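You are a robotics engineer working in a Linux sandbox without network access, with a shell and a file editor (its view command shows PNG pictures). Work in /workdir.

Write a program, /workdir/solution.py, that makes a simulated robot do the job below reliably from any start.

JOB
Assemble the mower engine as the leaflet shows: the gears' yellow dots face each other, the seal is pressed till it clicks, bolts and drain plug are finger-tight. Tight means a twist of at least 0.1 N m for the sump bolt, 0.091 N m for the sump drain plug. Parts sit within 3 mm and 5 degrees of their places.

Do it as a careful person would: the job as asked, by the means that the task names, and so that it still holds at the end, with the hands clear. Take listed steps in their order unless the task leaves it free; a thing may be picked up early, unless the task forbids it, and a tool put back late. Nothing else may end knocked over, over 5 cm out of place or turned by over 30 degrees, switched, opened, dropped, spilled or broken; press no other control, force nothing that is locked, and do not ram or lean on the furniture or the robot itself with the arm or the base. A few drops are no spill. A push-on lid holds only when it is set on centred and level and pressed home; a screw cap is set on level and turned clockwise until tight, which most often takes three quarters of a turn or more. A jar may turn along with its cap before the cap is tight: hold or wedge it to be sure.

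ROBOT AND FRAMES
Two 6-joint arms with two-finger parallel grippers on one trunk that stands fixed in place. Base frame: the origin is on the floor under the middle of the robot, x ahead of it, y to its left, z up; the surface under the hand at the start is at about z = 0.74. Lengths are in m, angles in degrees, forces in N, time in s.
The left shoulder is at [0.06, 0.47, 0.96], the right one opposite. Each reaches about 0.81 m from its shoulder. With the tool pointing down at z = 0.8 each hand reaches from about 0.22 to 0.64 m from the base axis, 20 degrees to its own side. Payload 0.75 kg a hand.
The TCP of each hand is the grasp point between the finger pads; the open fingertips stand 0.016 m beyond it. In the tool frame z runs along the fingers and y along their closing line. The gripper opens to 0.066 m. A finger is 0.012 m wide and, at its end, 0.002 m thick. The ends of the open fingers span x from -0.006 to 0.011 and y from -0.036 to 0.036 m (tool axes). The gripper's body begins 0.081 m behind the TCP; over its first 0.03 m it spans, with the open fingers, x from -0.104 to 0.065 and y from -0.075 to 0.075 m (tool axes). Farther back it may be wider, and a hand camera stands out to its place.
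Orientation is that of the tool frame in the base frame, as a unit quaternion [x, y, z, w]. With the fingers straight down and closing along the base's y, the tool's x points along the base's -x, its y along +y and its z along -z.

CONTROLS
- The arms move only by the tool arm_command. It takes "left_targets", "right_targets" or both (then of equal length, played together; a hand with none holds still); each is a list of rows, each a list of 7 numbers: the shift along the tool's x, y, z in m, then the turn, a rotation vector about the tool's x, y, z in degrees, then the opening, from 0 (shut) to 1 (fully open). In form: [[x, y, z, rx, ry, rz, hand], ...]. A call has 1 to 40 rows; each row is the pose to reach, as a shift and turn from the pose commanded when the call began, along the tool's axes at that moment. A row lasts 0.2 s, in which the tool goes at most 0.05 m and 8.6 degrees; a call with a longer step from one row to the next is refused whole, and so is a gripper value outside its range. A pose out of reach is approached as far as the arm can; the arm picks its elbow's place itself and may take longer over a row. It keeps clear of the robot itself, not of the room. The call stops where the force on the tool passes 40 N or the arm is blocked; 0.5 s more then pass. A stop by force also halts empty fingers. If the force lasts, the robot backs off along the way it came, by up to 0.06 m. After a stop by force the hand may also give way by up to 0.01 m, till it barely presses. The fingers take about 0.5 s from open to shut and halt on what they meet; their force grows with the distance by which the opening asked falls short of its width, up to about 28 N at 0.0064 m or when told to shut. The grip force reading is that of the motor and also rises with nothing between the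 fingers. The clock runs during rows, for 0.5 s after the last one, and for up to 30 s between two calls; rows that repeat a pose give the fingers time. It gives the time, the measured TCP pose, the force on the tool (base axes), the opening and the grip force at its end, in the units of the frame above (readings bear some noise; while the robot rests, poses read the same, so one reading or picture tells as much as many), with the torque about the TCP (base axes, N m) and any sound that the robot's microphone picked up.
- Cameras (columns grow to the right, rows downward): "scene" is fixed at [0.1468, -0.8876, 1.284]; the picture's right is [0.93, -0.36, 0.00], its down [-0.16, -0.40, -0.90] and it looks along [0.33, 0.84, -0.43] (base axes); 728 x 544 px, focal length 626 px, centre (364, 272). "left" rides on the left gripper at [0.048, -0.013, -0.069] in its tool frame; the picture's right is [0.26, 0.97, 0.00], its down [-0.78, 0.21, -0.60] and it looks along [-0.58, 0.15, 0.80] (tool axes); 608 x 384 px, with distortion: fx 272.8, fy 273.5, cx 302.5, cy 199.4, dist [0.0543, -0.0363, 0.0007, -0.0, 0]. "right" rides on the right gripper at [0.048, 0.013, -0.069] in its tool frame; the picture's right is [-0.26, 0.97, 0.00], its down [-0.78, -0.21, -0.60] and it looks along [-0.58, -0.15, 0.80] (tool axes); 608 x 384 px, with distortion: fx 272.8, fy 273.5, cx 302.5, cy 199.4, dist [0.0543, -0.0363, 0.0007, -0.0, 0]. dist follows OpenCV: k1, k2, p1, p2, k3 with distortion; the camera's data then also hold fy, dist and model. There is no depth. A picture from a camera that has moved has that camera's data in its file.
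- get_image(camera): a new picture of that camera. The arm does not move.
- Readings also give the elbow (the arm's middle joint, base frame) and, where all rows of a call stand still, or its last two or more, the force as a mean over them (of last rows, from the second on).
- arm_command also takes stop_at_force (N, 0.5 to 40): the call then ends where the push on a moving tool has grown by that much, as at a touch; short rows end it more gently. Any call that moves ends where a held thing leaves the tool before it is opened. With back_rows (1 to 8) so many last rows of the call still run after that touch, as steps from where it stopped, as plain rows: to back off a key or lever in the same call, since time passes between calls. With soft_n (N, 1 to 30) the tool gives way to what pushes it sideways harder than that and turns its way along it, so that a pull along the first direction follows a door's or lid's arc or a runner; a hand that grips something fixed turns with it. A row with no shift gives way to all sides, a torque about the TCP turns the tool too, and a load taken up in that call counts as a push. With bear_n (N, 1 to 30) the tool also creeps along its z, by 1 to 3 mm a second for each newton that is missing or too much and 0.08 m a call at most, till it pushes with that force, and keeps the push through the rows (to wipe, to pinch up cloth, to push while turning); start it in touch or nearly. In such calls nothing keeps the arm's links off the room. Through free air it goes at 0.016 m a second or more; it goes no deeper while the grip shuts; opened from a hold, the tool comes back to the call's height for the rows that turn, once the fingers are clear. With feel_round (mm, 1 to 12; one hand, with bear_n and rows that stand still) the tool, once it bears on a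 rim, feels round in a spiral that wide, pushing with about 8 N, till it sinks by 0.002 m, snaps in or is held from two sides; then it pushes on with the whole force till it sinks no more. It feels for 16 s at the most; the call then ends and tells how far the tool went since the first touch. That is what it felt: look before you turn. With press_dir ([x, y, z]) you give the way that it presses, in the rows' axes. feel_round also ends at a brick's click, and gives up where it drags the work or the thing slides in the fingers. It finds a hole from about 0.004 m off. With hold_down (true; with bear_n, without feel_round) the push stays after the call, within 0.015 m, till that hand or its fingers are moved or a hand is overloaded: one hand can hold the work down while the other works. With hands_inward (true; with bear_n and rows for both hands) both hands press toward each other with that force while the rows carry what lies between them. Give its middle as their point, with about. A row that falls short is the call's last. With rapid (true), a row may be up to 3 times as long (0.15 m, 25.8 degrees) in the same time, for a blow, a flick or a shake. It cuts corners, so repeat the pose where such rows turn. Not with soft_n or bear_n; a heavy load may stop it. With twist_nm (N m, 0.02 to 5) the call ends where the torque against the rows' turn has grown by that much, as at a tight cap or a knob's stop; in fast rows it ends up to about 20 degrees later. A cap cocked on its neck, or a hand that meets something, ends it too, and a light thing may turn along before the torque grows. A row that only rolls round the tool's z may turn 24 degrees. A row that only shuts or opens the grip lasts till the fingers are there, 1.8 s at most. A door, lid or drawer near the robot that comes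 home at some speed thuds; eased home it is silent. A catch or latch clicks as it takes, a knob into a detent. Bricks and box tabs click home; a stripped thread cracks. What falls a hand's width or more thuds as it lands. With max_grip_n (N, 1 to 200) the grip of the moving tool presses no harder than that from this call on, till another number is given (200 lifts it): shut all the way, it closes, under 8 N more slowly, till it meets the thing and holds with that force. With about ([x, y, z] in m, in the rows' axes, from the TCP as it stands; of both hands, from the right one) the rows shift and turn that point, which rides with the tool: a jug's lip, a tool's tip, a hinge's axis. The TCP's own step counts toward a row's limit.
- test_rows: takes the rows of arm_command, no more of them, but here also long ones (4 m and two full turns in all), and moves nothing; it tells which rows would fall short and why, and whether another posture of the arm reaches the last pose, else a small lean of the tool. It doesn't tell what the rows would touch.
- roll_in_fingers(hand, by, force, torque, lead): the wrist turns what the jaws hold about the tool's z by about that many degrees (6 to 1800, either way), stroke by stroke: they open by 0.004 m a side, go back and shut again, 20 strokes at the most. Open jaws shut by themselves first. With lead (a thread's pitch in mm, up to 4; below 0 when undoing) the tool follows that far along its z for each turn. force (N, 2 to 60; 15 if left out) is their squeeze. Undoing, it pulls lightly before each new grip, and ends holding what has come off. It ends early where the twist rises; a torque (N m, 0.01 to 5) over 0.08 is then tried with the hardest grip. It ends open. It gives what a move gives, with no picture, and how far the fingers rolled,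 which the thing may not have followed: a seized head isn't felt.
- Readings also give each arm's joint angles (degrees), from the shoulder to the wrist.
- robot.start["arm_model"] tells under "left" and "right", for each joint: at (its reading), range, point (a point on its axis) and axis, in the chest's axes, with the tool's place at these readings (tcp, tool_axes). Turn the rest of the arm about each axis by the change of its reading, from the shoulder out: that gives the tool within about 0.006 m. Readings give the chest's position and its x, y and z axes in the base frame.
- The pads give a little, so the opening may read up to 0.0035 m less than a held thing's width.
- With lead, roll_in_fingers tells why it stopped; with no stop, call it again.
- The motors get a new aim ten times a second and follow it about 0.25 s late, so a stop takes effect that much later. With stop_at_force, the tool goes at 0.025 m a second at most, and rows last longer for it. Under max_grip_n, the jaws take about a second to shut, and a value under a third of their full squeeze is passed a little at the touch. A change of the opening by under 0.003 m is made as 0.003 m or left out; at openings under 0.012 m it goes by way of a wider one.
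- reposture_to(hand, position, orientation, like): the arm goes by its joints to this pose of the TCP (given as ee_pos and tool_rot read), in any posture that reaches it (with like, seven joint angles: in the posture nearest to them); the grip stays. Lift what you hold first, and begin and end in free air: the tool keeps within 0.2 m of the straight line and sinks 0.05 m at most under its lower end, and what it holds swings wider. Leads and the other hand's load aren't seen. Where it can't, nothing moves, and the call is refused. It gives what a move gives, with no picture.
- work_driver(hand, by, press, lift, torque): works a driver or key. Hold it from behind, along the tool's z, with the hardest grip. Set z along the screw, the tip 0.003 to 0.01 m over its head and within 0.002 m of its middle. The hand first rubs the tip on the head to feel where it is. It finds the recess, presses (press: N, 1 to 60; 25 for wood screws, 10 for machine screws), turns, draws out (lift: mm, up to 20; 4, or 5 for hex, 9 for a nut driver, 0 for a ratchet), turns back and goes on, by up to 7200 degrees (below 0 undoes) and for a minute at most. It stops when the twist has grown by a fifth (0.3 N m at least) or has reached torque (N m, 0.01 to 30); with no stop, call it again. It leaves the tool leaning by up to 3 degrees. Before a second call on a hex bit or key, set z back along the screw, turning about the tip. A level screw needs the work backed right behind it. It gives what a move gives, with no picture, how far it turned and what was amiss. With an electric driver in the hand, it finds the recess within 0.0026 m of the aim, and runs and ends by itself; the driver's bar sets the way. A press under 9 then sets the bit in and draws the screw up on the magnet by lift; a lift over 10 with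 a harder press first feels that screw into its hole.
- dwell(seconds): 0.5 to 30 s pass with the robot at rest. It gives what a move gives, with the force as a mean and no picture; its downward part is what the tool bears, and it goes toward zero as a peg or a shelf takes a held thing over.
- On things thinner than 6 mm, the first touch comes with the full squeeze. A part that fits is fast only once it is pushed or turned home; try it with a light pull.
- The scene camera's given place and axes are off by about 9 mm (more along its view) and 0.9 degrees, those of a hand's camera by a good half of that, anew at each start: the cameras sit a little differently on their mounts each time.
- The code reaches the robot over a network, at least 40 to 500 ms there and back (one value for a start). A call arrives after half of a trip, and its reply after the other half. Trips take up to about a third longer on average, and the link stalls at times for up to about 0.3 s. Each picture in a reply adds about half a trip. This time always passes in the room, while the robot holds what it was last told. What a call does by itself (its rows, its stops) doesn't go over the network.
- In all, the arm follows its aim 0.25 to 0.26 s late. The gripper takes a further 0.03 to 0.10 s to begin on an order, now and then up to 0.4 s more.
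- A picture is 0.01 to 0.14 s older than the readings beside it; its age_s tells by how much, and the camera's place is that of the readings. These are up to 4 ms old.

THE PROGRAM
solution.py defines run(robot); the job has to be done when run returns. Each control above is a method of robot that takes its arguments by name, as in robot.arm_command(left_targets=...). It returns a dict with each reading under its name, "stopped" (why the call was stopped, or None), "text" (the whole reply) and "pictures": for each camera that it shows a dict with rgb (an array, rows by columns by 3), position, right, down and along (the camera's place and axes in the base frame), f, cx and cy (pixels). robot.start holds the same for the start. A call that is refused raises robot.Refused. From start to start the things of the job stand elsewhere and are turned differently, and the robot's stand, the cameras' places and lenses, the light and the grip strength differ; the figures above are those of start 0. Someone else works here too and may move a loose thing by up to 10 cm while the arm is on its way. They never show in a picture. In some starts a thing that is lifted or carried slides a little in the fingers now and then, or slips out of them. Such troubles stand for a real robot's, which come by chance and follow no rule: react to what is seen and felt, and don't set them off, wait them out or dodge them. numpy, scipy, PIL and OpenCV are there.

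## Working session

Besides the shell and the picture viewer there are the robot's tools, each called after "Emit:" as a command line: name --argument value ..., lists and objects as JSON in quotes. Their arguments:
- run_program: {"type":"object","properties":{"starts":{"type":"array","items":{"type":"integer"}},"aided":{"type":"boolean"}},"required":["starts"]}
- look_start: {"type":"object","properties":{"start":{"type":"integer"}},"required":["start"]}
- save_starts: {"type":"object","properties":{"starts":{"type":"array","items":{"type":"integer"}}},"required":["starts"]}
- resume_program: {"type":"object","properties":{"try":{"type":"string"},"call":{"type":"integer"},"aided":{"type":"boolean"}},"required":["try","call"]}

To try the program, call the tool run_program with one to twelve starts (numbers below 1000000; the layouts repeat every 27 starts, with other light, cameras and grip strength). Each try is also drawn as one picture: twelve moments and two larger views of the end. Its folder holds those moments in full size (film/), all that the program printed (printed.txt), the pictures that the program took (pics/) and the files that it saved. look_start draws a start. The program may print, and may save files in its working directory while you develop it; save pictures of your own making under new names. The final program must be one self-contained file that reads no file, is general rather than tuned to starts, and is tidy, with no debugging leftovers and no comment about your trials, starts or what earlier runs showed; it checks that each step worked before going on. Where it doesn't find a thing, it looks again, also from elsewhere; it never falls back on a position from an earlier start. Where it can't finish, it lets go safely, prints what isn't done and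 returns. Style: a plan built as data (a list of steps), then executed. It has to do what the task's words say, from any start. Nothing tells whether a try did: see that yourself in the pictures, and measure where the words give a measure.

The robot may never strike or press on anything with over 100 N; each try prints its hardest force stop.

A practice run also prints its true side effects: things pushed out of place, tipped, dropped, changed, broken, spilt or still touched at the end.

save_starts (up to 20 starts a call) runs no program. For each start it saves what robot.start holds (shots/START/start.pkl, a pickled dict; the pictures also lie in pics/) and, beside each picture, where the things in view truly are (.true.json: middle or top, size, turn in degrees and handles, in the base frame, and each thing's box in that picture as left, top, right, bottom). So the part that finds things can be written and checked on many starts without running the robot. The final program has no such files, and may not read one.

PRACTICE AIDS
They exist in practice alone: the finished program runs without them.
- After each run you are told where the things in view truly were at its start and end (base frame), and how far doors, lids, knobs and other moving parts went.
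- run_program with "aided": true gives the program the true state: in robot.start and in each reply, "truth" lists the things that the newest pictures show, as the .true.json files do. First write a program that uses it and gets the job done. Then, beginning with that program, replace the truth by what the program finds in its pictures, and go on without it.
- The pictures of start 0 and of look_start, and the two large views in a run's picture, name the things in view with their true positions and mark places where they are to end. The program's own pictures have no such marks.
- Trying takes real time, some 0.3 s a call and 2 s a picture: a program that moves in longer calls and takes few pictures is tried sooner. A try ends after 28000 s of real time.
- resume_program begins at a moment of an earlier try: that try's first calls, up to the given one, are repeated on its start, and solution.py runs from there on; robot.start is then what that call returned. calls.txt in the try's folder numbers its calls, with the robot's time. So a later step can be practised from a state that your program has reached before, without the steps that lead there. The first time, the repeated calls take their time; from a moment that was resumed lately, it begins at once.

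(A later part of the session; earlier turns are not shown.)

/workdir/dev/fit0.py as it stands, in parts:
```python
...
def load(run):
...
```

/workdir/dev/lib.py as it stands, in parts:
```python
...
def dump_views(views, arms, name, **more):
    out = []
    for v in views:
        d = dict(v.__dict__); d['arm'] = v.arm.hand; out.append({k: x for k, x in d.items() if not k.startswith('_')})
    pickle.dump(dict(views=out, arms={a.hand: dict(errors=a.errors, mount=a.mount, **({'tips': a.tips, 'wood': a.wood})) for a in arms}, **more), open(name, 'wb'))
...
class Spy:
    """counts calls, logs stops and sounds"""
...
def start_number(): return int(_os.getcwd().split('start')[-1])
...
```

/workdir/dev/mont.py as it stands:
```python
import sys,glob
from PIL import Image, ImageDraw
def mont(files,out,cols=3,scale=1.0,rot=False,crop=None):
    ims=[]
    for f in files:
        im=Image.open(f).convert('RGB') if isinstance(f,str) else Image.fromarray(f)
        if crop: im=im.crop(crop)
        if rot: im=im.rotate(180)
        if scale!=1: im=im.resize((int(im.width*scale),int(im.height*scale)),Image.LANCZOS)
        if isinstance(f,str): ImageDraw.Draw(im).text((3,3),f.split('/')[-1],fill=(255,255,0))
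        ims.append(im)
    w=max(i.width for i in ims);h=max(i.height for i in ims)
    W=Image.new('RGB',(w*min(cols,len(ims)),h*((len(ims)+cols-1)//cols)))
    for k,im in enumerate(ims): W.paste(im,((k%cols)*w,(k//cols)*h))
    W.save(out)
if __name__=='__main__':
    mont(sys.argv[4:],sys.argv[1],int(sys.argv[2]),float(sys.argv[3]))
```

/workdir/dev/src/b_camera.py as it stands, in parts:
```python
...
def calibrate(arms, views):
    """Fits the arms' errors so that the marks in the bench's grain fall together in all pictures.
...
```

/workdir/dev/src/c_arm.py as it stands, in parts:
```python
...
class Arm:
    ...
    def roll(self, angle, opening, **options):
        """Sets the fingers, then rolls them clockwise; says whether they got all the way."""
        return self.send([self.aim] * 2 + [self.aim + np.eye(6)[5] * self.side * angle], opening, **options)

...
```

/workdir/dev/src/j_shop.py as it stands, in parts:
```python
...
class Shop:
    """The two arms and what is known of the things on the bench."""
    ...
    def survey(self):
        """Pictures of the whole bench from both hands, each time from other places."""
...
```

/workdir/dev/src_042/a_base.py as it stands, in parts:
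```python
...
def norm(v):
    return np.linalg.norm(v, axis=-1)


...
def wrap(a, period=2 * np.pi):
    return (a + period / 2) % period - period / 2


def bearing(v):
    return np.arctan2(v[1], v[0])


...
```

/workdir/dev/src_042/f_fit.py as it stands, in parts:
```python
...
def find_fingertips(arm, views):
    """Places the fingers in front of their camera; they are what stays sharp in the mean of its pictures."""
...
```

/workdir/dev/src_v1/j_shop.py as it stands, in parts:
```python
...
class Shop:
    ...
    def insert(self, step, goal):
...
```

```bash
cd /workdir/dev; cat lib.py sol.sh lg.sh t_find.py; sed -n 1,75p src/b_camera.py
```

```text
"""dev loader: execs the src parts into this module"""
import glob as _g, os as _os, sys, pickle, time
for _f in sorted(_g.glob('/workdir/dev/src/*.py')):
    exec(compile(open(_f).read(), _f, 'exec'))
np.set_printoptions(precision=2, suppress=True, linewidth=220)
sys.path.insert(0, '/workdir/dev')
from mont import mont
class FakeRobot:
    def __init__(s, start): s.start = start
def dump_views(views, arms, name, **more):
    out = []
    for v in views:
        d = dict(v.__dict__); d['arm'] = v.arm.hand; out.append({k: x for k, x in d.items() if not k.startswith('_')})
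    pickle.dump(dict(views=out, arms={a.hand: dict(errors=a.errors, mount=a.mount, **({'tips': a.tips, 'wood': a.wood})) for a in arms}, **more), open(name, 'wb'))
def load_views(name):
    D = pickle.load(open(name, 'rb'))
    R = FakeRobot(pickle.load(open('/workdir/shots/0/start.pkl', 'rb')))
    A = {h: Arm(R, h) for h in ('left', 'right')}
    for h, a in A.items(): a.__dict__.update(D['arms'][h])
    V = []
    for d in D['views']:
        v = View.__new__(View); v.__dict__.update(d); v.arm = A[d['arm']]; V.append(v)
    for a in A.values():
        if a.wood is None and any(v.arm is a for v in V): a.wood = wood_colour([v for v in V if v.arm is a])
    return A, V, D
def overlay(v, things, p, half, n=300, gamma=.7, others=()):
    """crop around p with the things' visible edges drawn"""
    uv0=v.project(np.array(p,float));r=half/((p-v.eye)@v.T[:3,2])*v.focal[0];k=n/(2*r)
    M=np.array([[k,0,n/2-k*uv0[0]],[0,k,n/2-k*uv0[1]]]);im=cv2.warpAffine(v.rgb,M,(n,n),flags=cv2.INTER_CUBIC)
    im=(255*(im/255)**gamma).astype(np.uint8)
    for t in things:
        s=Sighting(t,v,[o for o in list(things)+list(others) if o is not t],0)
        for u in v.project(carry(t.T,s.points))@M[:,:2].T+M[:,2]:
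            if abs(u).max()<5000: cv2.circle(im,tuple(int(x) for x in np.round(u*8)),6,(255,0,255),-1,cv2.LINE_AA,3)
    return im

NAMES={'timing gear':'timing gear','camshaft':'camshaft','governor gear':'governor gear','governor sleeve':'sleeve','thrust washer':'washer','ball bearing':'bearing','dowel pin':'dowel','sump gasket':'gasket','sump cover':'cover','drive pulley':'pulley','oil seal':'seal','sump drain plug':'plug','sump bolt':'bolt'}
def all_truth(n):
    import json
    out=[]
    for f in _g.glob('/workdir/shots/%d/pics/*.true.json'%(n%27)):
        t=json.load(open(f))
        for e in (t if isinstance(t,list) else t['things']):
            if e['name'] in NAMES and not any(o['name']==e['name'] and norm(np.subtract(o['centre'],e['centre']))<.004 for o in out): out.append(e)
    return out

def report(kind,count,F): pass
def load_shop(n,robot=None):
    A,V,D=load_views(f'/workdir/data/s{n}.pkl');K,bench=pickle.load(open(f'/workdir/data/k{n}.pkl','rb'))
    S=Shop(robot or A['left'].robot)
    for a in S.arms: a.__dict__.update(D['arms'][a.hand]); a.wood=A[a.hand].wood
    S.things=[Thing(*k) for k in K if not(n==2 and k[0]=='gasket stand')];S.bench=bench
    return S
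SCALE=np.repeat([MM,DEG],3)
LOG=dict(calls=0,t=0,n=0,robot=None)
def fmt(a):
    if isinstance(a,(float,np.floating)): return '%.2f'%a
    if isinstance(a,np.ndarray): return '['+' '.join('%.1f'%x for x in a.ravel())+']'
    if isinstance(a,Hold): return 'H(%g,%g,%g)'%(a.floor,a.roll,a.askew)
    if isinstance(a,tuple): return '('+' '.join(map(fmt,a))+')'
    return str(a)
def note(*a,view=None,things=()):
    tag=''
    if view is not None:
        LOG['n']+=1;tag=' #%d'%LOG['n'];_os.makedirs('v',exist_ok=True)
        d={k:x for k,x in view.__dict__.items() if k not in('hidden',)};d['arm']=view.arm.hand;d['wood']=view.arm.wood
        pickle.dump((d,[(t.kind,t.T) for t in things],a[0]),open('v/%d.pkl'%LOG['n'],'wb'))
    open('log.txt','a').write('%4d %5.0f '%(LOG['calls'],LOG['t'])+' '.join(map(fmt,a))+tag+'\n')
class Spy:
    """counts calls, logs stops and sounds"""
    def __init__(s,robot): s.r=robot;s.start=robot.start;s.Refused=robot.Refused;LOG['robot']=s;s.truth=None
    def __getattr__(s,name):
        def call(**k):
            try: r=getattr(s.r,name)(**k)
            except s.Refused as e: note('REFUSED',name,str(e)[:200]);raise
            LOG['calls']+=1;LOG['t']=r.get('t',LOG['t']);s.truth=r.get('truth') or s.truth
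            for key in r:
                if (key=='stopped' or key not in s.start and 'mean' not in key and key!='truth') and r[key] and 'torque grew' not in str(r[key]) and 'allow a turn' not in key and 'stopped in' not in key and 'so far' not in key: note(key.upper(),r[key])
            open('texts.txt','a').write('--- %d %s\n%s\n'%(LOG['calls'],name,r['text'] if name!='get_image' else ''))
            return r
        return call
class _A: pass
def load_note(run,n):
    d,th,tag=pickle.load(open(_g.glob('/workdir/runs/%s/v/%d.pkl'%(run,n))[0],'rb'));v=View.__new__(View);v.__dict__.update(d);v.arm=_A();v.arm.wood=d['wood'];v.arm.hand=d['arm']
    v.hide([carry(v.tool,c) for c in finger_corners(v.width)]);return v,[Thing(*t) for t in th],tag
def start_number(): return int(_os.getcwd().split('start')[-1])
def save_state(S,name):
    keys=('errors','tips','wood','mount','aim','sure','opening','leads','q','width')
    pickle.dump(dict(arms=[{k:getattr(a,k) for k in keys} for a in S.arms],things=[(t.kind,t.T,S.mounted.index(t)+1 if t in S.mounted else 0) for t in S.things],bench=S.bench,calls=LOG['calls'],surveys=S.surveys),open(name,'wb'))
def load_state(name,robot):
    D=pickle.load(open(name,'rb'));S=Shop(FakeRobot(pickle.load(open('/workdir/shots/0/start.pkl','rb'))));S.robot=robot;S.bench=D['bench'];LOG['calls']=D['calls'];S.surveys=D.get('surveys',1)
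    for a,d in zip(S.arms,D['arms']): a.__dict__.update(d);a.robot=robot
    S.busy=None
    for k,T,m in sorted(D['things'],key=lambda e:e[2]):
        S.things.append(Thing(k,T))
        if m: S.mounted.append(S.things[-1])
    return S
def keep(S,views):
    dump_views(views,S.arms,'survey%d.pkl'%S.surveys)
    pickle.dump(([(k.kind,k.T,k.score) for k in S.things],S.bench),open('known%d.pkl'%S.surveys,'wb'))
T0=time.time()
def true_note(S,i):
    p=S.mounted[-1].middle;E=[e for e in LOG['robot'].truth or [] if NAMES.get(e['name'])==PLAN[i].kind and norm(np.subtract(e['centre'],p))<.03]
    for e in E: note('true',PLAN[i].kind,'z %.1f'%(e['centre'][2]/MM-p[2]/MM),'yaw',e['yaw'],'tilt',e['tilt'],'engine %.1f'%(bearing(S.place_of(PLAN[0],0)[:,0])/DEG))
def drive(robot,state=None,steps=range(17)):
    """dev driver: from a saved state (resume), the saved survey of this start, or a new survey"""
    import traceback
    n=start_number()
    if state: S=load_state('/workdir/runs/%s.pkl'%state,Spy(robot))
    elif _os.path.exists('/workdir/data/k%d.pkl'%n):
        S=load_shop(n,Spy(robot));S.surveys=1
        for a in S.arms: a.resume(); a.follow(a.paced(np.linspace(a.q,station(a,*PARK),20),1.)+[station(a,*PARK)])
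    else:
        S=Shop(Spy(robot));S.get_ready();note('ready',len(S.things),*[(t.kind,t.score) for t in S.things if t.score<.85])
    for i in steps:
        note('=====',i,PLAN[i].kind,'real %d cpu %d'%(time.time()-T0,time.process_time()));save_state(S,'s%d.pkl'%i)
        try: S.carry_out(len(S.mounted),PLAN[i]);true_note(S,i)
        except Exception as e: note('FAIL',traceback.format_exc()[-500:]);print('failed',i,PLAN[i].kind,e);return S
    note('===== end');save_state(S,'s%d.pkl'%(i+1));S.park(S.arms);return S
def trace(a):
    open('trace.txt','a').write(' '.join('%.5f'%x for x in np.r_[LOG['calls'],a.side,a.q,a.aim,a.force,a.reply[a.hand+'_wrist_torque'],a.burden])+'\n')
#!/bin/bash
# sol.sh 'python body of run'
cat > /workdir/solution.py <<X
import sys; sys.path.insert(0,'/workdir/dev')
import os; os.environ['OMP_NUM_THREADS']=os.environ['OPENBLAS_NUM_THREADS']='1'
from lib import *
def run(robot):
    $1
X
#!/bin/bash
# lg.sh RUN [from-step [to-step]] [grep -v pattern]
awk -v a=${2:-0} -v b=${3:-99} '/=====/{s=($4=="end")?99:$4} s>=a&&s<=b' /workdir/runs/$1/log.txt | grep -v "JOINTS ALLOW\|torque grew" | grep -v "${4:-zzzz}" | sed 's/-0\.0\([] ]\)/0\1/g; s/ 0\.0\([] ]\)/ 0\1/g; s/\[0\.0 /[0 /; s/^ *//; s/^\([0-9]*\) *[0-9]* /\1 /' | cut -c1-${W:-140}
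import lib
from lib import *
from cal_runs import mosaic
def report(kind,count,F):
    out=[];bad=len(F)<count
    for i,f in enumerate(F[:count+1]):
        own=[e for e in TR if NAMES[e['name']]==kind]
        d=min([norm(e['centre']-f.middle) for e in own] or [0]) if len(own)==count else 0;z=(f.points(3000)[:,2].min()-BENCH)/MM
        out.append('%s%.2f(%.2f %.2f) z%.0f l%.0f %s'%('' if i<count else '| ',f.score,*getattr(f,'parts',(0,0)),z,lean(f.T)/DEG,'' if d<.014 else '?(%.2f,%.2f)'%tuple(f.middle[:2])))
        bad|=(i<count and (f.score<.85 or d>.014 or (abs(z)>1.5 and kind!='gasket'))) or (i==count and f.score>.6)
    if bad: print('%-13s'%kind,'  '.join(out))
lib.report=report
for n in map(int,sys.argv[1:]):
  A,V,D=load_views(f'/workdir/data/s{n}.pkl');TR=all_truth(n);t=time.time();print('== start',n)
  K,bench=find_all(V,EVERYTHING,[]);print('  t%.0f'%(time.time()-t),len(K),'bench %.3f x %.3f'%tuple(sorted(norm(bench-np.roll(bench,1,0))[:2])))
  pickle.dump(([(k.kind,k.T,k.score) for k in K],bench),open(f'/workdir/data/k{n}.pkl','wb'))
  im=np.ascontiguousarray(mosaic(V));px=lambda p:(int(1399-(p[1]+.7)/MM),int(699-(p[0]-.2)/MM))
  cv2.polylines(im,[np.array([px(p) for p in bench])],True,(0,255,255))
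  for k in K:
    for p in carry(k.T,k.shape.outline(carry(inverse(k.T),k.middle+UP))[0]): cv2.circle(im,px(p),0,(255,0,255))
    cv2.putText(im,k.kind[:6],px(k.middle+[.012,-.008,0]),0,.45,(0,255,255))
  cv2.imwrite(f'/workdir/v/f{n}.png',im[...,::-1])
# ---------------------------------------------------------------------------- cameras

class View:
    """A picture with its camera's lens and pose."""

    def __init__(self, picture):
        self.rgb = np.ascontiguousarray(picture['rgb'], np.uint8)
        u, _, vt = np.linalg.svd(np.c_[picture['right'], picture['down'], picture['along']])
        self.T = pose(picture['position'], u @ vt)
        self.focal = np.array([picture['f'], picture.get('fy', picture['f'])], float) * 1.0027
        self.centre = np.array([picture['cx'] - 0.5, picture['cy']], float)
        self.dist = np.array(picture.get('dist', np.zeros(5)), float)
        self.arm = self.q = self.tool = self.width = self.hidden = None

    @property
    def eye(self):
        return self.T[:3, 3]

    def project(self, points):
        c = (points - self.eye) @ self.T[:3, :3]
        z = np.maximum(c[..., 2], 1e-4)
        x, y = np.clip(c[..., 0] / z, -6, 6), np.clip(c[..., 1] / z, -6, 6)
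        k1, k2, p1, p2, _ = self.dist
        r2 = np.minimum(x * x + y * y, 2.2)
        k = 1 + r2 * (k1 + k2 * r2)
        return np.stack([x * k + 2 * p1 * x * y + p2 * (r2 + 2 * x * x),
                         y * k + 2 * p2 * x * y + p1 * (r2 + 2 * y * y)], -1) * self.focal + self.centre

    def hide(self, bodies, margin=3):
        """Marks the pixels that these convex bodies, given by their corners, cover."""
        self.hidden = np.zeros(self.rgb.shape[:2], np.uint8)
        for corners in bodies:
            between = corners[:, None, None] + (corners[None] - corners[:, None])[:, :, None] * np.linspace(0, 1, 7)[:, None]
            ahead = between[(between - self.eye) @ self.T[:3, 2] > 0.01]
            cv2.fillConvexPoly(self.hidden, cv2.convexHull(np.round(self.project(ahead)).astype(np.int32)), 1)
        self.hidden = cv2.dilate(self.hidden, np.ones((2 * margin + 1,) * 2, np.uint8))

    def sees(self, uv, margin=2):
        """Which pixels lie in the picture and clear of the fingers."""
        rows, cols = self.rgb.shape[:2]
        u, v = uv[..., 0], uv[..., 1]
        inside = (u > margin) & (v > margin) & (u < cols - 1 - margin) & (v < rows - 1 - margin)
        if self.hidden is not None:
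            inside &= self.hidden[np.clip(v + 0.5, 0, rows - 1).astype(int), np.clip(u + 0.5, 0, cols - 1).astype(int)] == 0
        return inside

    def tint(self, rgb):
        """Brightness and chroma against those of the bench."""
        return log_colour(rgb) - self.arm.wood

    def plan_view(self, corner, shape, cell, height=BENCH):
        """The picture laid on a level plane, rows along x and columns along y, and where it is valid."""
        grid = np.empty((*shape, 3), np.float32)
        grid[..., 0] = (corner[0] + np.arange(shape[0]) * cell)[:, None]
        grid[..., 1] = (corner[1] + np.arange(shape[1]) * cell)[None]
        grid[..., 2] = height
        uv = self.project(grid).astype(np.float32)
        return cv2.remap(self.rgb, uv[..., 0], uv[..., 1], cv2.INTER_LINEAR), self.sees(uv)


def sample(image, uv):
    """The image's values at subpixel places."""
    flat = np.asarray(uv, np.float32).reshape(-1, 2)
    count = len(flat)
    flat = np.vstack([flat, np.zeros((-count % 512 if count else 512, 2), np.float32)]).reshape(-1, 512, 2)
    values = cv2.remap(image, flat, None, cv2.INTER_LINEAR, borderMode=cv2.BORDER_REPLICATE)
    return values.reshape(-1, *image.shape[2:])[:count].reshape(*uv.shape[:-1], *image.shape[2:])


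def log_colour(rgb):
    """Logs of the ratios of red to green and of green to blue, and of the brightness."""
    return np.log(np.asarray(rgb, np.float32) + 4) @ np.array([[1, 0, 0.3], [-1, 1, 0.5], [0, -1, 0.2]], np.float32)


# ---------------------------------------------------------------------------- calibration
```

```bash
cd /workdir/dev; OMP_NUM_THREADS=1 timeout 550 python t_find.py 33 2>&1 | cut -c1-170 | tail -40
```

```text
== start 33
camshaft      0.60(0.35 0.74) z12 l125 ?(0.42,-0.00)  | 0.57(0.45 0.82) z1 l0 
pulley        0.21(0.36 0.12) z-0 l0 ?(0.48,-0.43)  | 0.16(0.33 0.06) z0 l0 ?(0.37,0.40)
bearing       0.59(0.50 0.44) z-0 l0 ?(0.70,-0.33)  | 0.41(0.37 0.36) z4 l2 ?(0.34,0.32)
washer        0.79(0.85 0.36) z0 l0   | 0.28(0.39 0.22) z-0 l0 ?(0.48,-0.42)
timing gear   0.37(0.22 0.80) z25 l3 ?(0.48,-0.04)  | 0.30(0.24 0.86) z0 l0 ?(0.46,-0.07)
seal          0.34(0.29 0.50) z-0 l0 ?(0.34,-0.43)  | 0.30(0.26 0.77) z0 l0 ?(0.37,-0.11)
bolt          1.02(0.59 0.88) z-0 l81   1.01(0.59 0.87) z0 l83   0.89(0.52 0.91) z-0 l83   0.54(0.38 0.36) z0 l82   | 0.46(0.31 0.41) z-3 l84 
  t90 18 bench 0.503 x 1.000
```

View /workdir/v/f33.png

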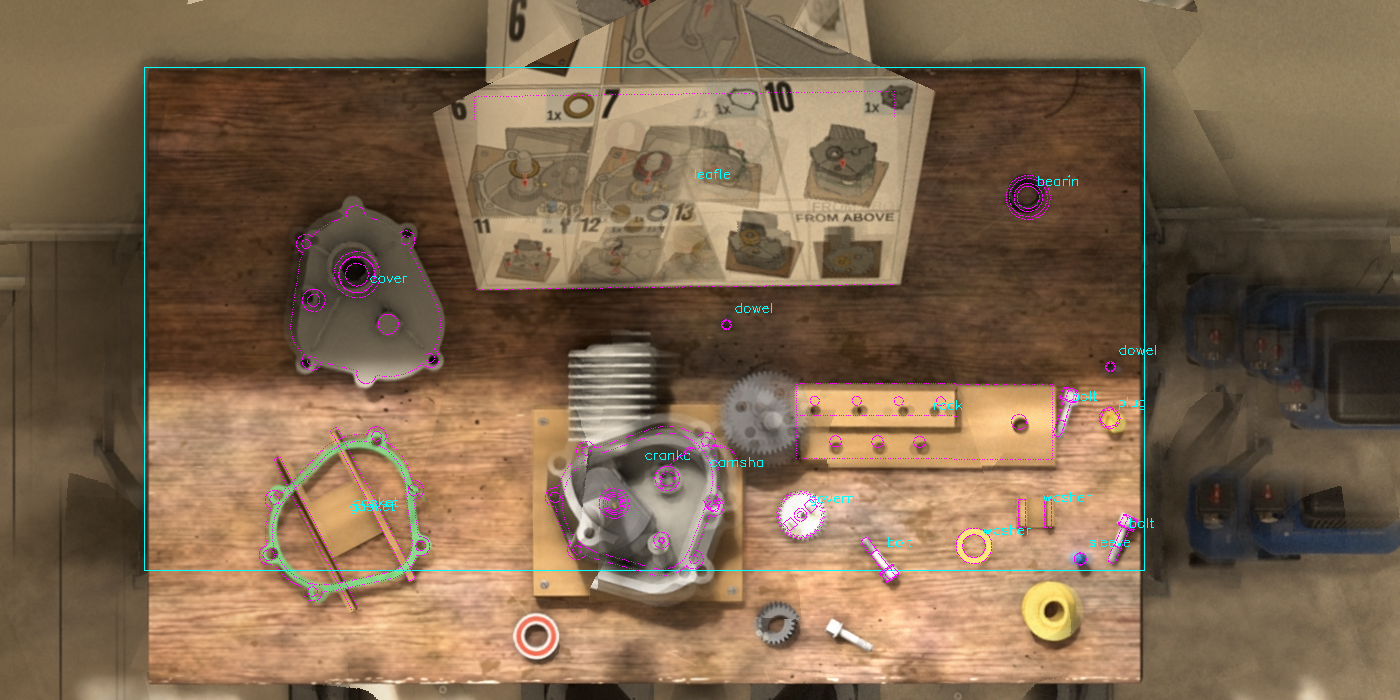

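```bash
cd /workdir/dev; rm ../data/k33.pkl; sed -n 75,190p src/b_camera.py
```

```text
# ---------------------------------------------------------------------------- calibration

def wood_colour(views):
    """The colour of the bench as one camera renders it."""
    seen = [log_colour(top[valid]) for top, valid in (v.plan_view((0.32, -0.25), (70, 150), 4 * MM) for v in views)]
    seen = np.vstack(seen)
    return np.median(seen[seen[:, 0] > np.median(seen[:, 0])], axis=0)


def grain_marks(view):
    """Marks in the bench's grain: rough places, rays in the camera's frame and descriptors."""
    cell, size = 0.8 * MM, 720
    corner = view.eye[:2] + view.T[:2, 2] * 0.1 - cell * size / 2
    top, valid = view.plan_view(corner, (size, size), cell)
    woody = valid & (view.tint(cv2.blur(top, (5, 5)))[..., 0] > -0.17)
    weight = woody.astype(np.float32)
    grey = np.log(cv2.cvtColor(top, cv2.COLOR_RGB2GRAY).astype(np.float32) + 8)
    grey = (grey - cv2.blur(grey * weight, (41, 41)) / (cv2.blur(weight, (41, 41)) + 1e-3)) * weight
    grey = np.clip(128 + 350 * grey, 0, 255).astype(np.uint8)
    sift = cv2.SIFT_create(1200, contrastThreshold=0.015, edgeThreshold=8)
    inner = (cv2.blur(weight, (13, 13)) > 0.93).astype(np.uint8)
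    marks = list({k.pt: k for k in sift.detect(grey, inner)}.values())
    if len(marks) < 20:
        return None
    for k in marks:
        k.angle = 0
    marks, descriptors = sift.compute(grey, marks)
    places = corner + (np.array([k.pt[::-1] for k in marks]) - 0.25) * cell
    rays = (np.c_[places, np.full(len(places), BENCH)] - view.eye) @ view.T[:3, :3]
    return places.astype(np.float32), rays / rays[:, 2:], descriptors


def match_marks(a, b):
    """The rays to the marks that two pictures share, or None."""
    cost = (a[2] ** 2).sum(1)[:, None] + (b[2] ** 2).sum(1)[None] - 2 * a[2] @ b[2].T
    for axis in (0, 1):
        cost[np.abs(a[0][:, None, axis] - b[0][None, :, axis]) > 0.09] = 1e9
    rows, best = np.arange(len(cost)), cost.argmin(1)
    first = cost[rows, best]
    cost[rows, best] = 1e9
    good = np.flatnonzero((first < 0.62 * cost.min(1)) & (first < 1e8))
    if len(good) < 14:
        return None
    _, agree = cv2.findHomography(a[0][good] / MM, b[0][best[good]] / MM, cv2.RANSAC, 1.2)
    if agree is None or agree.sum() < 14:
        return None
    good = good[agree[:, 0] > 0]
    good = good[::1 + len(good) // 90]
    return a[1][good], b[1][best[good]]


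def on_bench(T, rays):
    """Where rays meet the bench, how that changes with the camera's pose, and a pixel's size there."""
    d = rays @ T[:3, :3].T
    arm = d * ((BENCH - T[2, 3]) / d[:, 2:])
    slide = np.concatenate([np.broadcast_to(np.eye(2), (len(d), 2, 2)), -(d[:, :2] / d[:, 2:])[..., None]], 2)
    pixel = norm(arm) ** 1.5 / np.sqrt(T[2, 3] - BENCH) / 273
    return T[:2, 3] + arm[:, :2], np.concatenate([slide, np.cross(arm[:, None], slide)], 2), pixel


def shared_marks(views):
    """For each two pictures that overlap, the rays to the marks that they share."""
    marks = [grain_marks(v) for v in views]
    pairs = {}
    for (i, a), (j, b) in itertools.combinations(enumerate(marks), 2):
        if a and b and norm(np.median(a[0], 0) - np.median(b[0], 0)) < 0.27:
            pairs[i, j] = match_marks(a, b)
    return {pair: rays for pair, rays in pairs.items() if rays}


def calibrate(arms, views):
    """Fits the arms' errors so that the marks in the bench's grain fall together in all pictures.

    Marks that are not on the bench lose their say as the doubt shrinks. Returns in how many pairs
    of pictures the marks agree in the end, for the arm that has the fewest.
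    """
    for arm in arms:
        arm.wood = wood_colour([v for v in views if v.arm is arm])
    pairs = shared_marks(views)
    count, each = len(views), len(Arm.SPREAD)
    spread = np.tile(Arm.SPREAD, len(arms))
    size = 6 * count + len(spread)
    for doubt in np.array([40, 30, 20, 12, 8, 5, 3, 2, 1, 0.5, 0, 0, 0]) * MM:
        H, g, agreed = np.zeros((size, size)), np.zeros(size), Counter()
        for (i, j), (rays_i, rays_j) in pairs.items():
            (Xi, Ji, si), (Xj, Jj, sj) = on_bench(views[i].T, rays_i), on_bench(views[j].T, rays_j)
            miss, noise = Xi - Xj, np.hypot(0.4 * np.hypot(si, sj), doubt)
            for J, s, k, sign in ((Ji, si, i, 1), (Jj, sj, j, -1)):
                J[:, :, 2] -= sign * miss * (s * s / (si * si + sj * sj) / (views[k].eye[2] - BENCH))[:, None]
            w = 1 / noise / (1 + (norm(miss) / (2 * noise)) ** 2)
            J = (np.concatenate([Ji, -Jj], 2) * w[:, None, None]).reshape(-1, 12)
            at = np.r_[6 * i + np.arange(6), 6 * j + np.arange(6)]
            H[np.ix_(at, at)] += J.T @ J
            g[at] += J.T @ (miss * w[:, None]).ravel()
            agreed[views[i].arm] += views[i].arm is views[j].arm and np.median(norm(miss) / noise) < 1.5
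        for i, v in enumerate(views):
            model = v.arm.camera_pose(v.q)
            slope = np.array([gap(model, v.arm.camera_pose(v.q, v.arm.errors + 1e-4 * e)) for e in np.eye(each)]).T * 1e4
            miss, noise = gap(model, v.T), np.repeat([0.2 * MM, 0.04 * DEG], 3)
            w = 1 / noise / np.sqrt(1 + ((miss / noise) ** 2).sum() / 20)
            J = np.c_[np.eye(6), -slope] * w[:, None]
            at = np.r_[6 * i + np.arange(6), 6 * count + each * arms.index(v.arm) + np.arange(each)]
            H[np.ix_(at, at)] += J.T @ J
            g[at] += J.T @ (miss * w)
        H[6 * count:, 6 * count:] += np.diag(spread ** -2)
        g[6 * count:] += np.concatenate([arm.errors for arm in arms]) / spread ** 2
        step = -np.linalg.solve(H, g)
        for arm, change in zip(arms, step[6 * count:].reshape(len(arms), -1)):
            arm.errors = arm.errors + change
        for i, v in enumerate(views):
            v.T = v.arm.camera_pose(v.q) if doubt > 2 * MM else nudged(v.T, step[6 * i:6 * i + 6])
    calibrate.left = np.median([norm(v.eye - v.arm.camera_pose(v.q)[:3, 3]) for v in views]), len(pairs), list(agreed.values())  #dev
    for v in views:
        v.arm.place(v)
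    return min(agreed[arm] for arm in arms)
```

```bash
cd /workdir/dev; cat x_survey.py; cat cal_runs.py; cat t_cal3.py; df -h /workdir | tail -1; python - <<'E'
from lib import *
import glob
for f in sorted(glob.glob('/workdir/data/k*.pkl'))+sorted(glob.glob('/workdir/runs/053*/known1.pkl')):
    K,b=pickle.load(open(f,'rb'));e=b-np.roll(b,1,0);l=e[norm(e).argmax()]
    print(f[-22:],b.mean(0).round(3),np.sort(norm(e))[[0,3]].round(3),'%.1f'%(wrap(bearing(l)-np.pi/2,np.pi)/DEG))
E
```

```text
import sys; sys.path.insert(0,'/workdir/dev')
import os; os.environ['OMP_NUM_THREADS']='1'
from lib import *
def run(robot):
    arms=[Arm(robot,h) for h in ('left','right')]
    V=survey(arms)
    last=robot.get_image(camera='scene')
    dump_views(V,arms,'survey.pkl',truth=[last.get('truth')],truth0=robot.start.get('truth'),scene=robot.start['pictures']['scene'])
import sys;sys.path.insert(0,'/workdir/dev')
from lib import *
def mosaic(V,corner=(.2,-.7),shape=(700,1400),cell=MM,height=BENCH):
    acc=np.zeros((*shape,3),np.float32);W=np.zeros(shape,np.float32)
    X,Y=np.meshgrid(corner[0]+np.arange(shape[0])*cell,corner[1]+np.arange(shape[1])*cell,indexing='ij')
    for v in V:
        top,ok=v.plan_view(corner,shape,cell,height)
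        h=v.eye[2]-height;w=(ok*(h/np.sqrt(h*h+(X-v.eye[0])**2+(Y-v.eye[1])**2))**40).astype(np.float32)
        acc+=top*w[...,None];W+=w
    return (acc/(W[...,None]+1e-30)).astype(np.uint8)[::-1,::-1]
if __name__=='__main__':
  for d in sys.argv[1:]:
    A,V,D=load_views(d+'/survey.pkl');t=time.time()
    for v in V: v.arm.place(v)
    r=calibrate(list(A.values()),V);st=int(d.split('start')[1].strip('/'))
    for a in A.values(): find_fingertips(a,V)
    print(st,'res %.2f t %.0f'%(r/MM,time.time()-t),' | '.join(str(a.tips[:3,3]/MM)+'%.2f'%(rotvec(a.tips[:3,:3])[2]/DEG) for a in A.values()))
    os_=__import__('os');os_.makedirs('/workdir/data',exist_ok=True)
    dump_views(V,A.values(),f'/workdir/data/s{st}.pkl',truth=D['truth'],truth0=D['truth0'],scene=D['scene'])
    cv2.imwrite(f'/workdir/data/m{st}.png',mosaic(V)[...,::-1])
"""recalibrates data/sN.pkl from scratch; -w writes it back"""
from lib import *
for n in map(int,[a for a in sys.argv[1:] if a!='-w']):
    A,V,D=load_views(f'/workdir/data/s{n}.pkl');old=[v.T for v in V]
    for a in A.values(): a.errors=a.errors*0;a.tips=np.eye(4)
    for v in V: v.arm.place(v)
    t=time.time();r=calibrate(list(A.values()),V);d=np.array([gap(o,v.T)/SCALE for o,v in zip(old,V)])
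    print(n,'agreed',r,'res %.2f'%(calibrate.left[0]/MM),calibrate.left[1:],'t%.0f'%(time.time()-t),[float(np.abs(a.errors/a.SPREAD).max().round(1)) for a in A.values()],'moved',np.abs(d).max(0))
    if '-w' in sys.argv:
        for a in A.values(): find_fingertips(a,V)
        dump_views(V,A.values(),f'/workdir/data/s{n}.pkl',**{k:x for k,x in D.items() if k not in('views','arms')})
/dev/vda        252G   12G   70G  14% /
/workdir/data/k0.pkl [0.58 0.05] [0.61 1.  ] -0.6
/workdir/data/k1.pkl [0.53 0.1 ] [0.61 1.  ] 0.1
/workdir/data/k11.pkl [0.57 0.15] [0.62 1.  ] -0.7
/workdir/data/k12.pkl [ 0.57 -0.04] [0.61 0.99] 0.1
/workdir/data/k14.pkl [0.57 0.13] [0.62 1.05] 0.7
/workdir/data/k19.pkl [0.58 0.06] [0.61 0.99] 0.5
/workdir/data/k2.pkl [ 0.62 -0.09] [0.6 1. ] 0.1
/workdir/data/k3.pkl [0.57 0.01] [0.61 1.  ] 0.2
/workdir/data/k4.pkl [ 0.52 -0.09] [0.61 0.99] 0.1
/workdir/data/k5.pkl [ 0.57 -0.04] [0.61 1.  ] 0.0
/workdir/data/k6.pkl [0.52 0.06] [0.62 1.  ] 0.1
/workdir/data/k7.pkl [0.57 0.05] [0.61 1.  ] 0.1
/workdir/data/k8.pkl [0.57 0.15] [0.61 1.  ] -1.1
/workdir/data/k9.pkl [0.52 0.1 ] [0.61 1.  ] -0.5
053_start28/known1.pkl [0.53 0.11] [0.61 1.  ] 0.1
053_start29/known1.pkl [ 0.62 -0.04] [0.6 1.1] 0.0
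053_start30/known1.pkl [0.57 0.02] [0.61 1.02] 0.2
053_start31/known1.pkl [ 0.53 -0.09] [0.63 1.  ] 0.7
053_start32/known1.pkl [ 0.56 -0.04] [0.62 1.01] 0.0
053_start33/known1.pkl [0.58 0.05] [0.5 1. ] 0.0
053_start34/known1.pkl [0.57 0.05] [0.61 1.  ] 0.1
053_start35/known1.pkl [0.57 0.14] [0.61 1.  ] -1.1
```

```bash
cd /workdir/dev
cat > x_survey.py <<'E'
import sys; sys.path.insert(0,'/workdir/dev')
import os; os.environ['OMP_NUM_THREADS']=os.environ['OPENBLAS_NUM_THREADS']='1'
from lib import *
def run(robot):
    S=Shop(Spy(robot));V=S.survey();r=calibrate(S.arms,V);print('agreed',r,'res %.2f'%(calibrate.left[0]/MM))
    for a in S.arms: find_fingertips(a,V)
    dump_views(V,S.arms,'/workdir/data/s%d.pkl'%start_number())
E
cp x_survey.py ../solution.py
```

```text
(no output)
```

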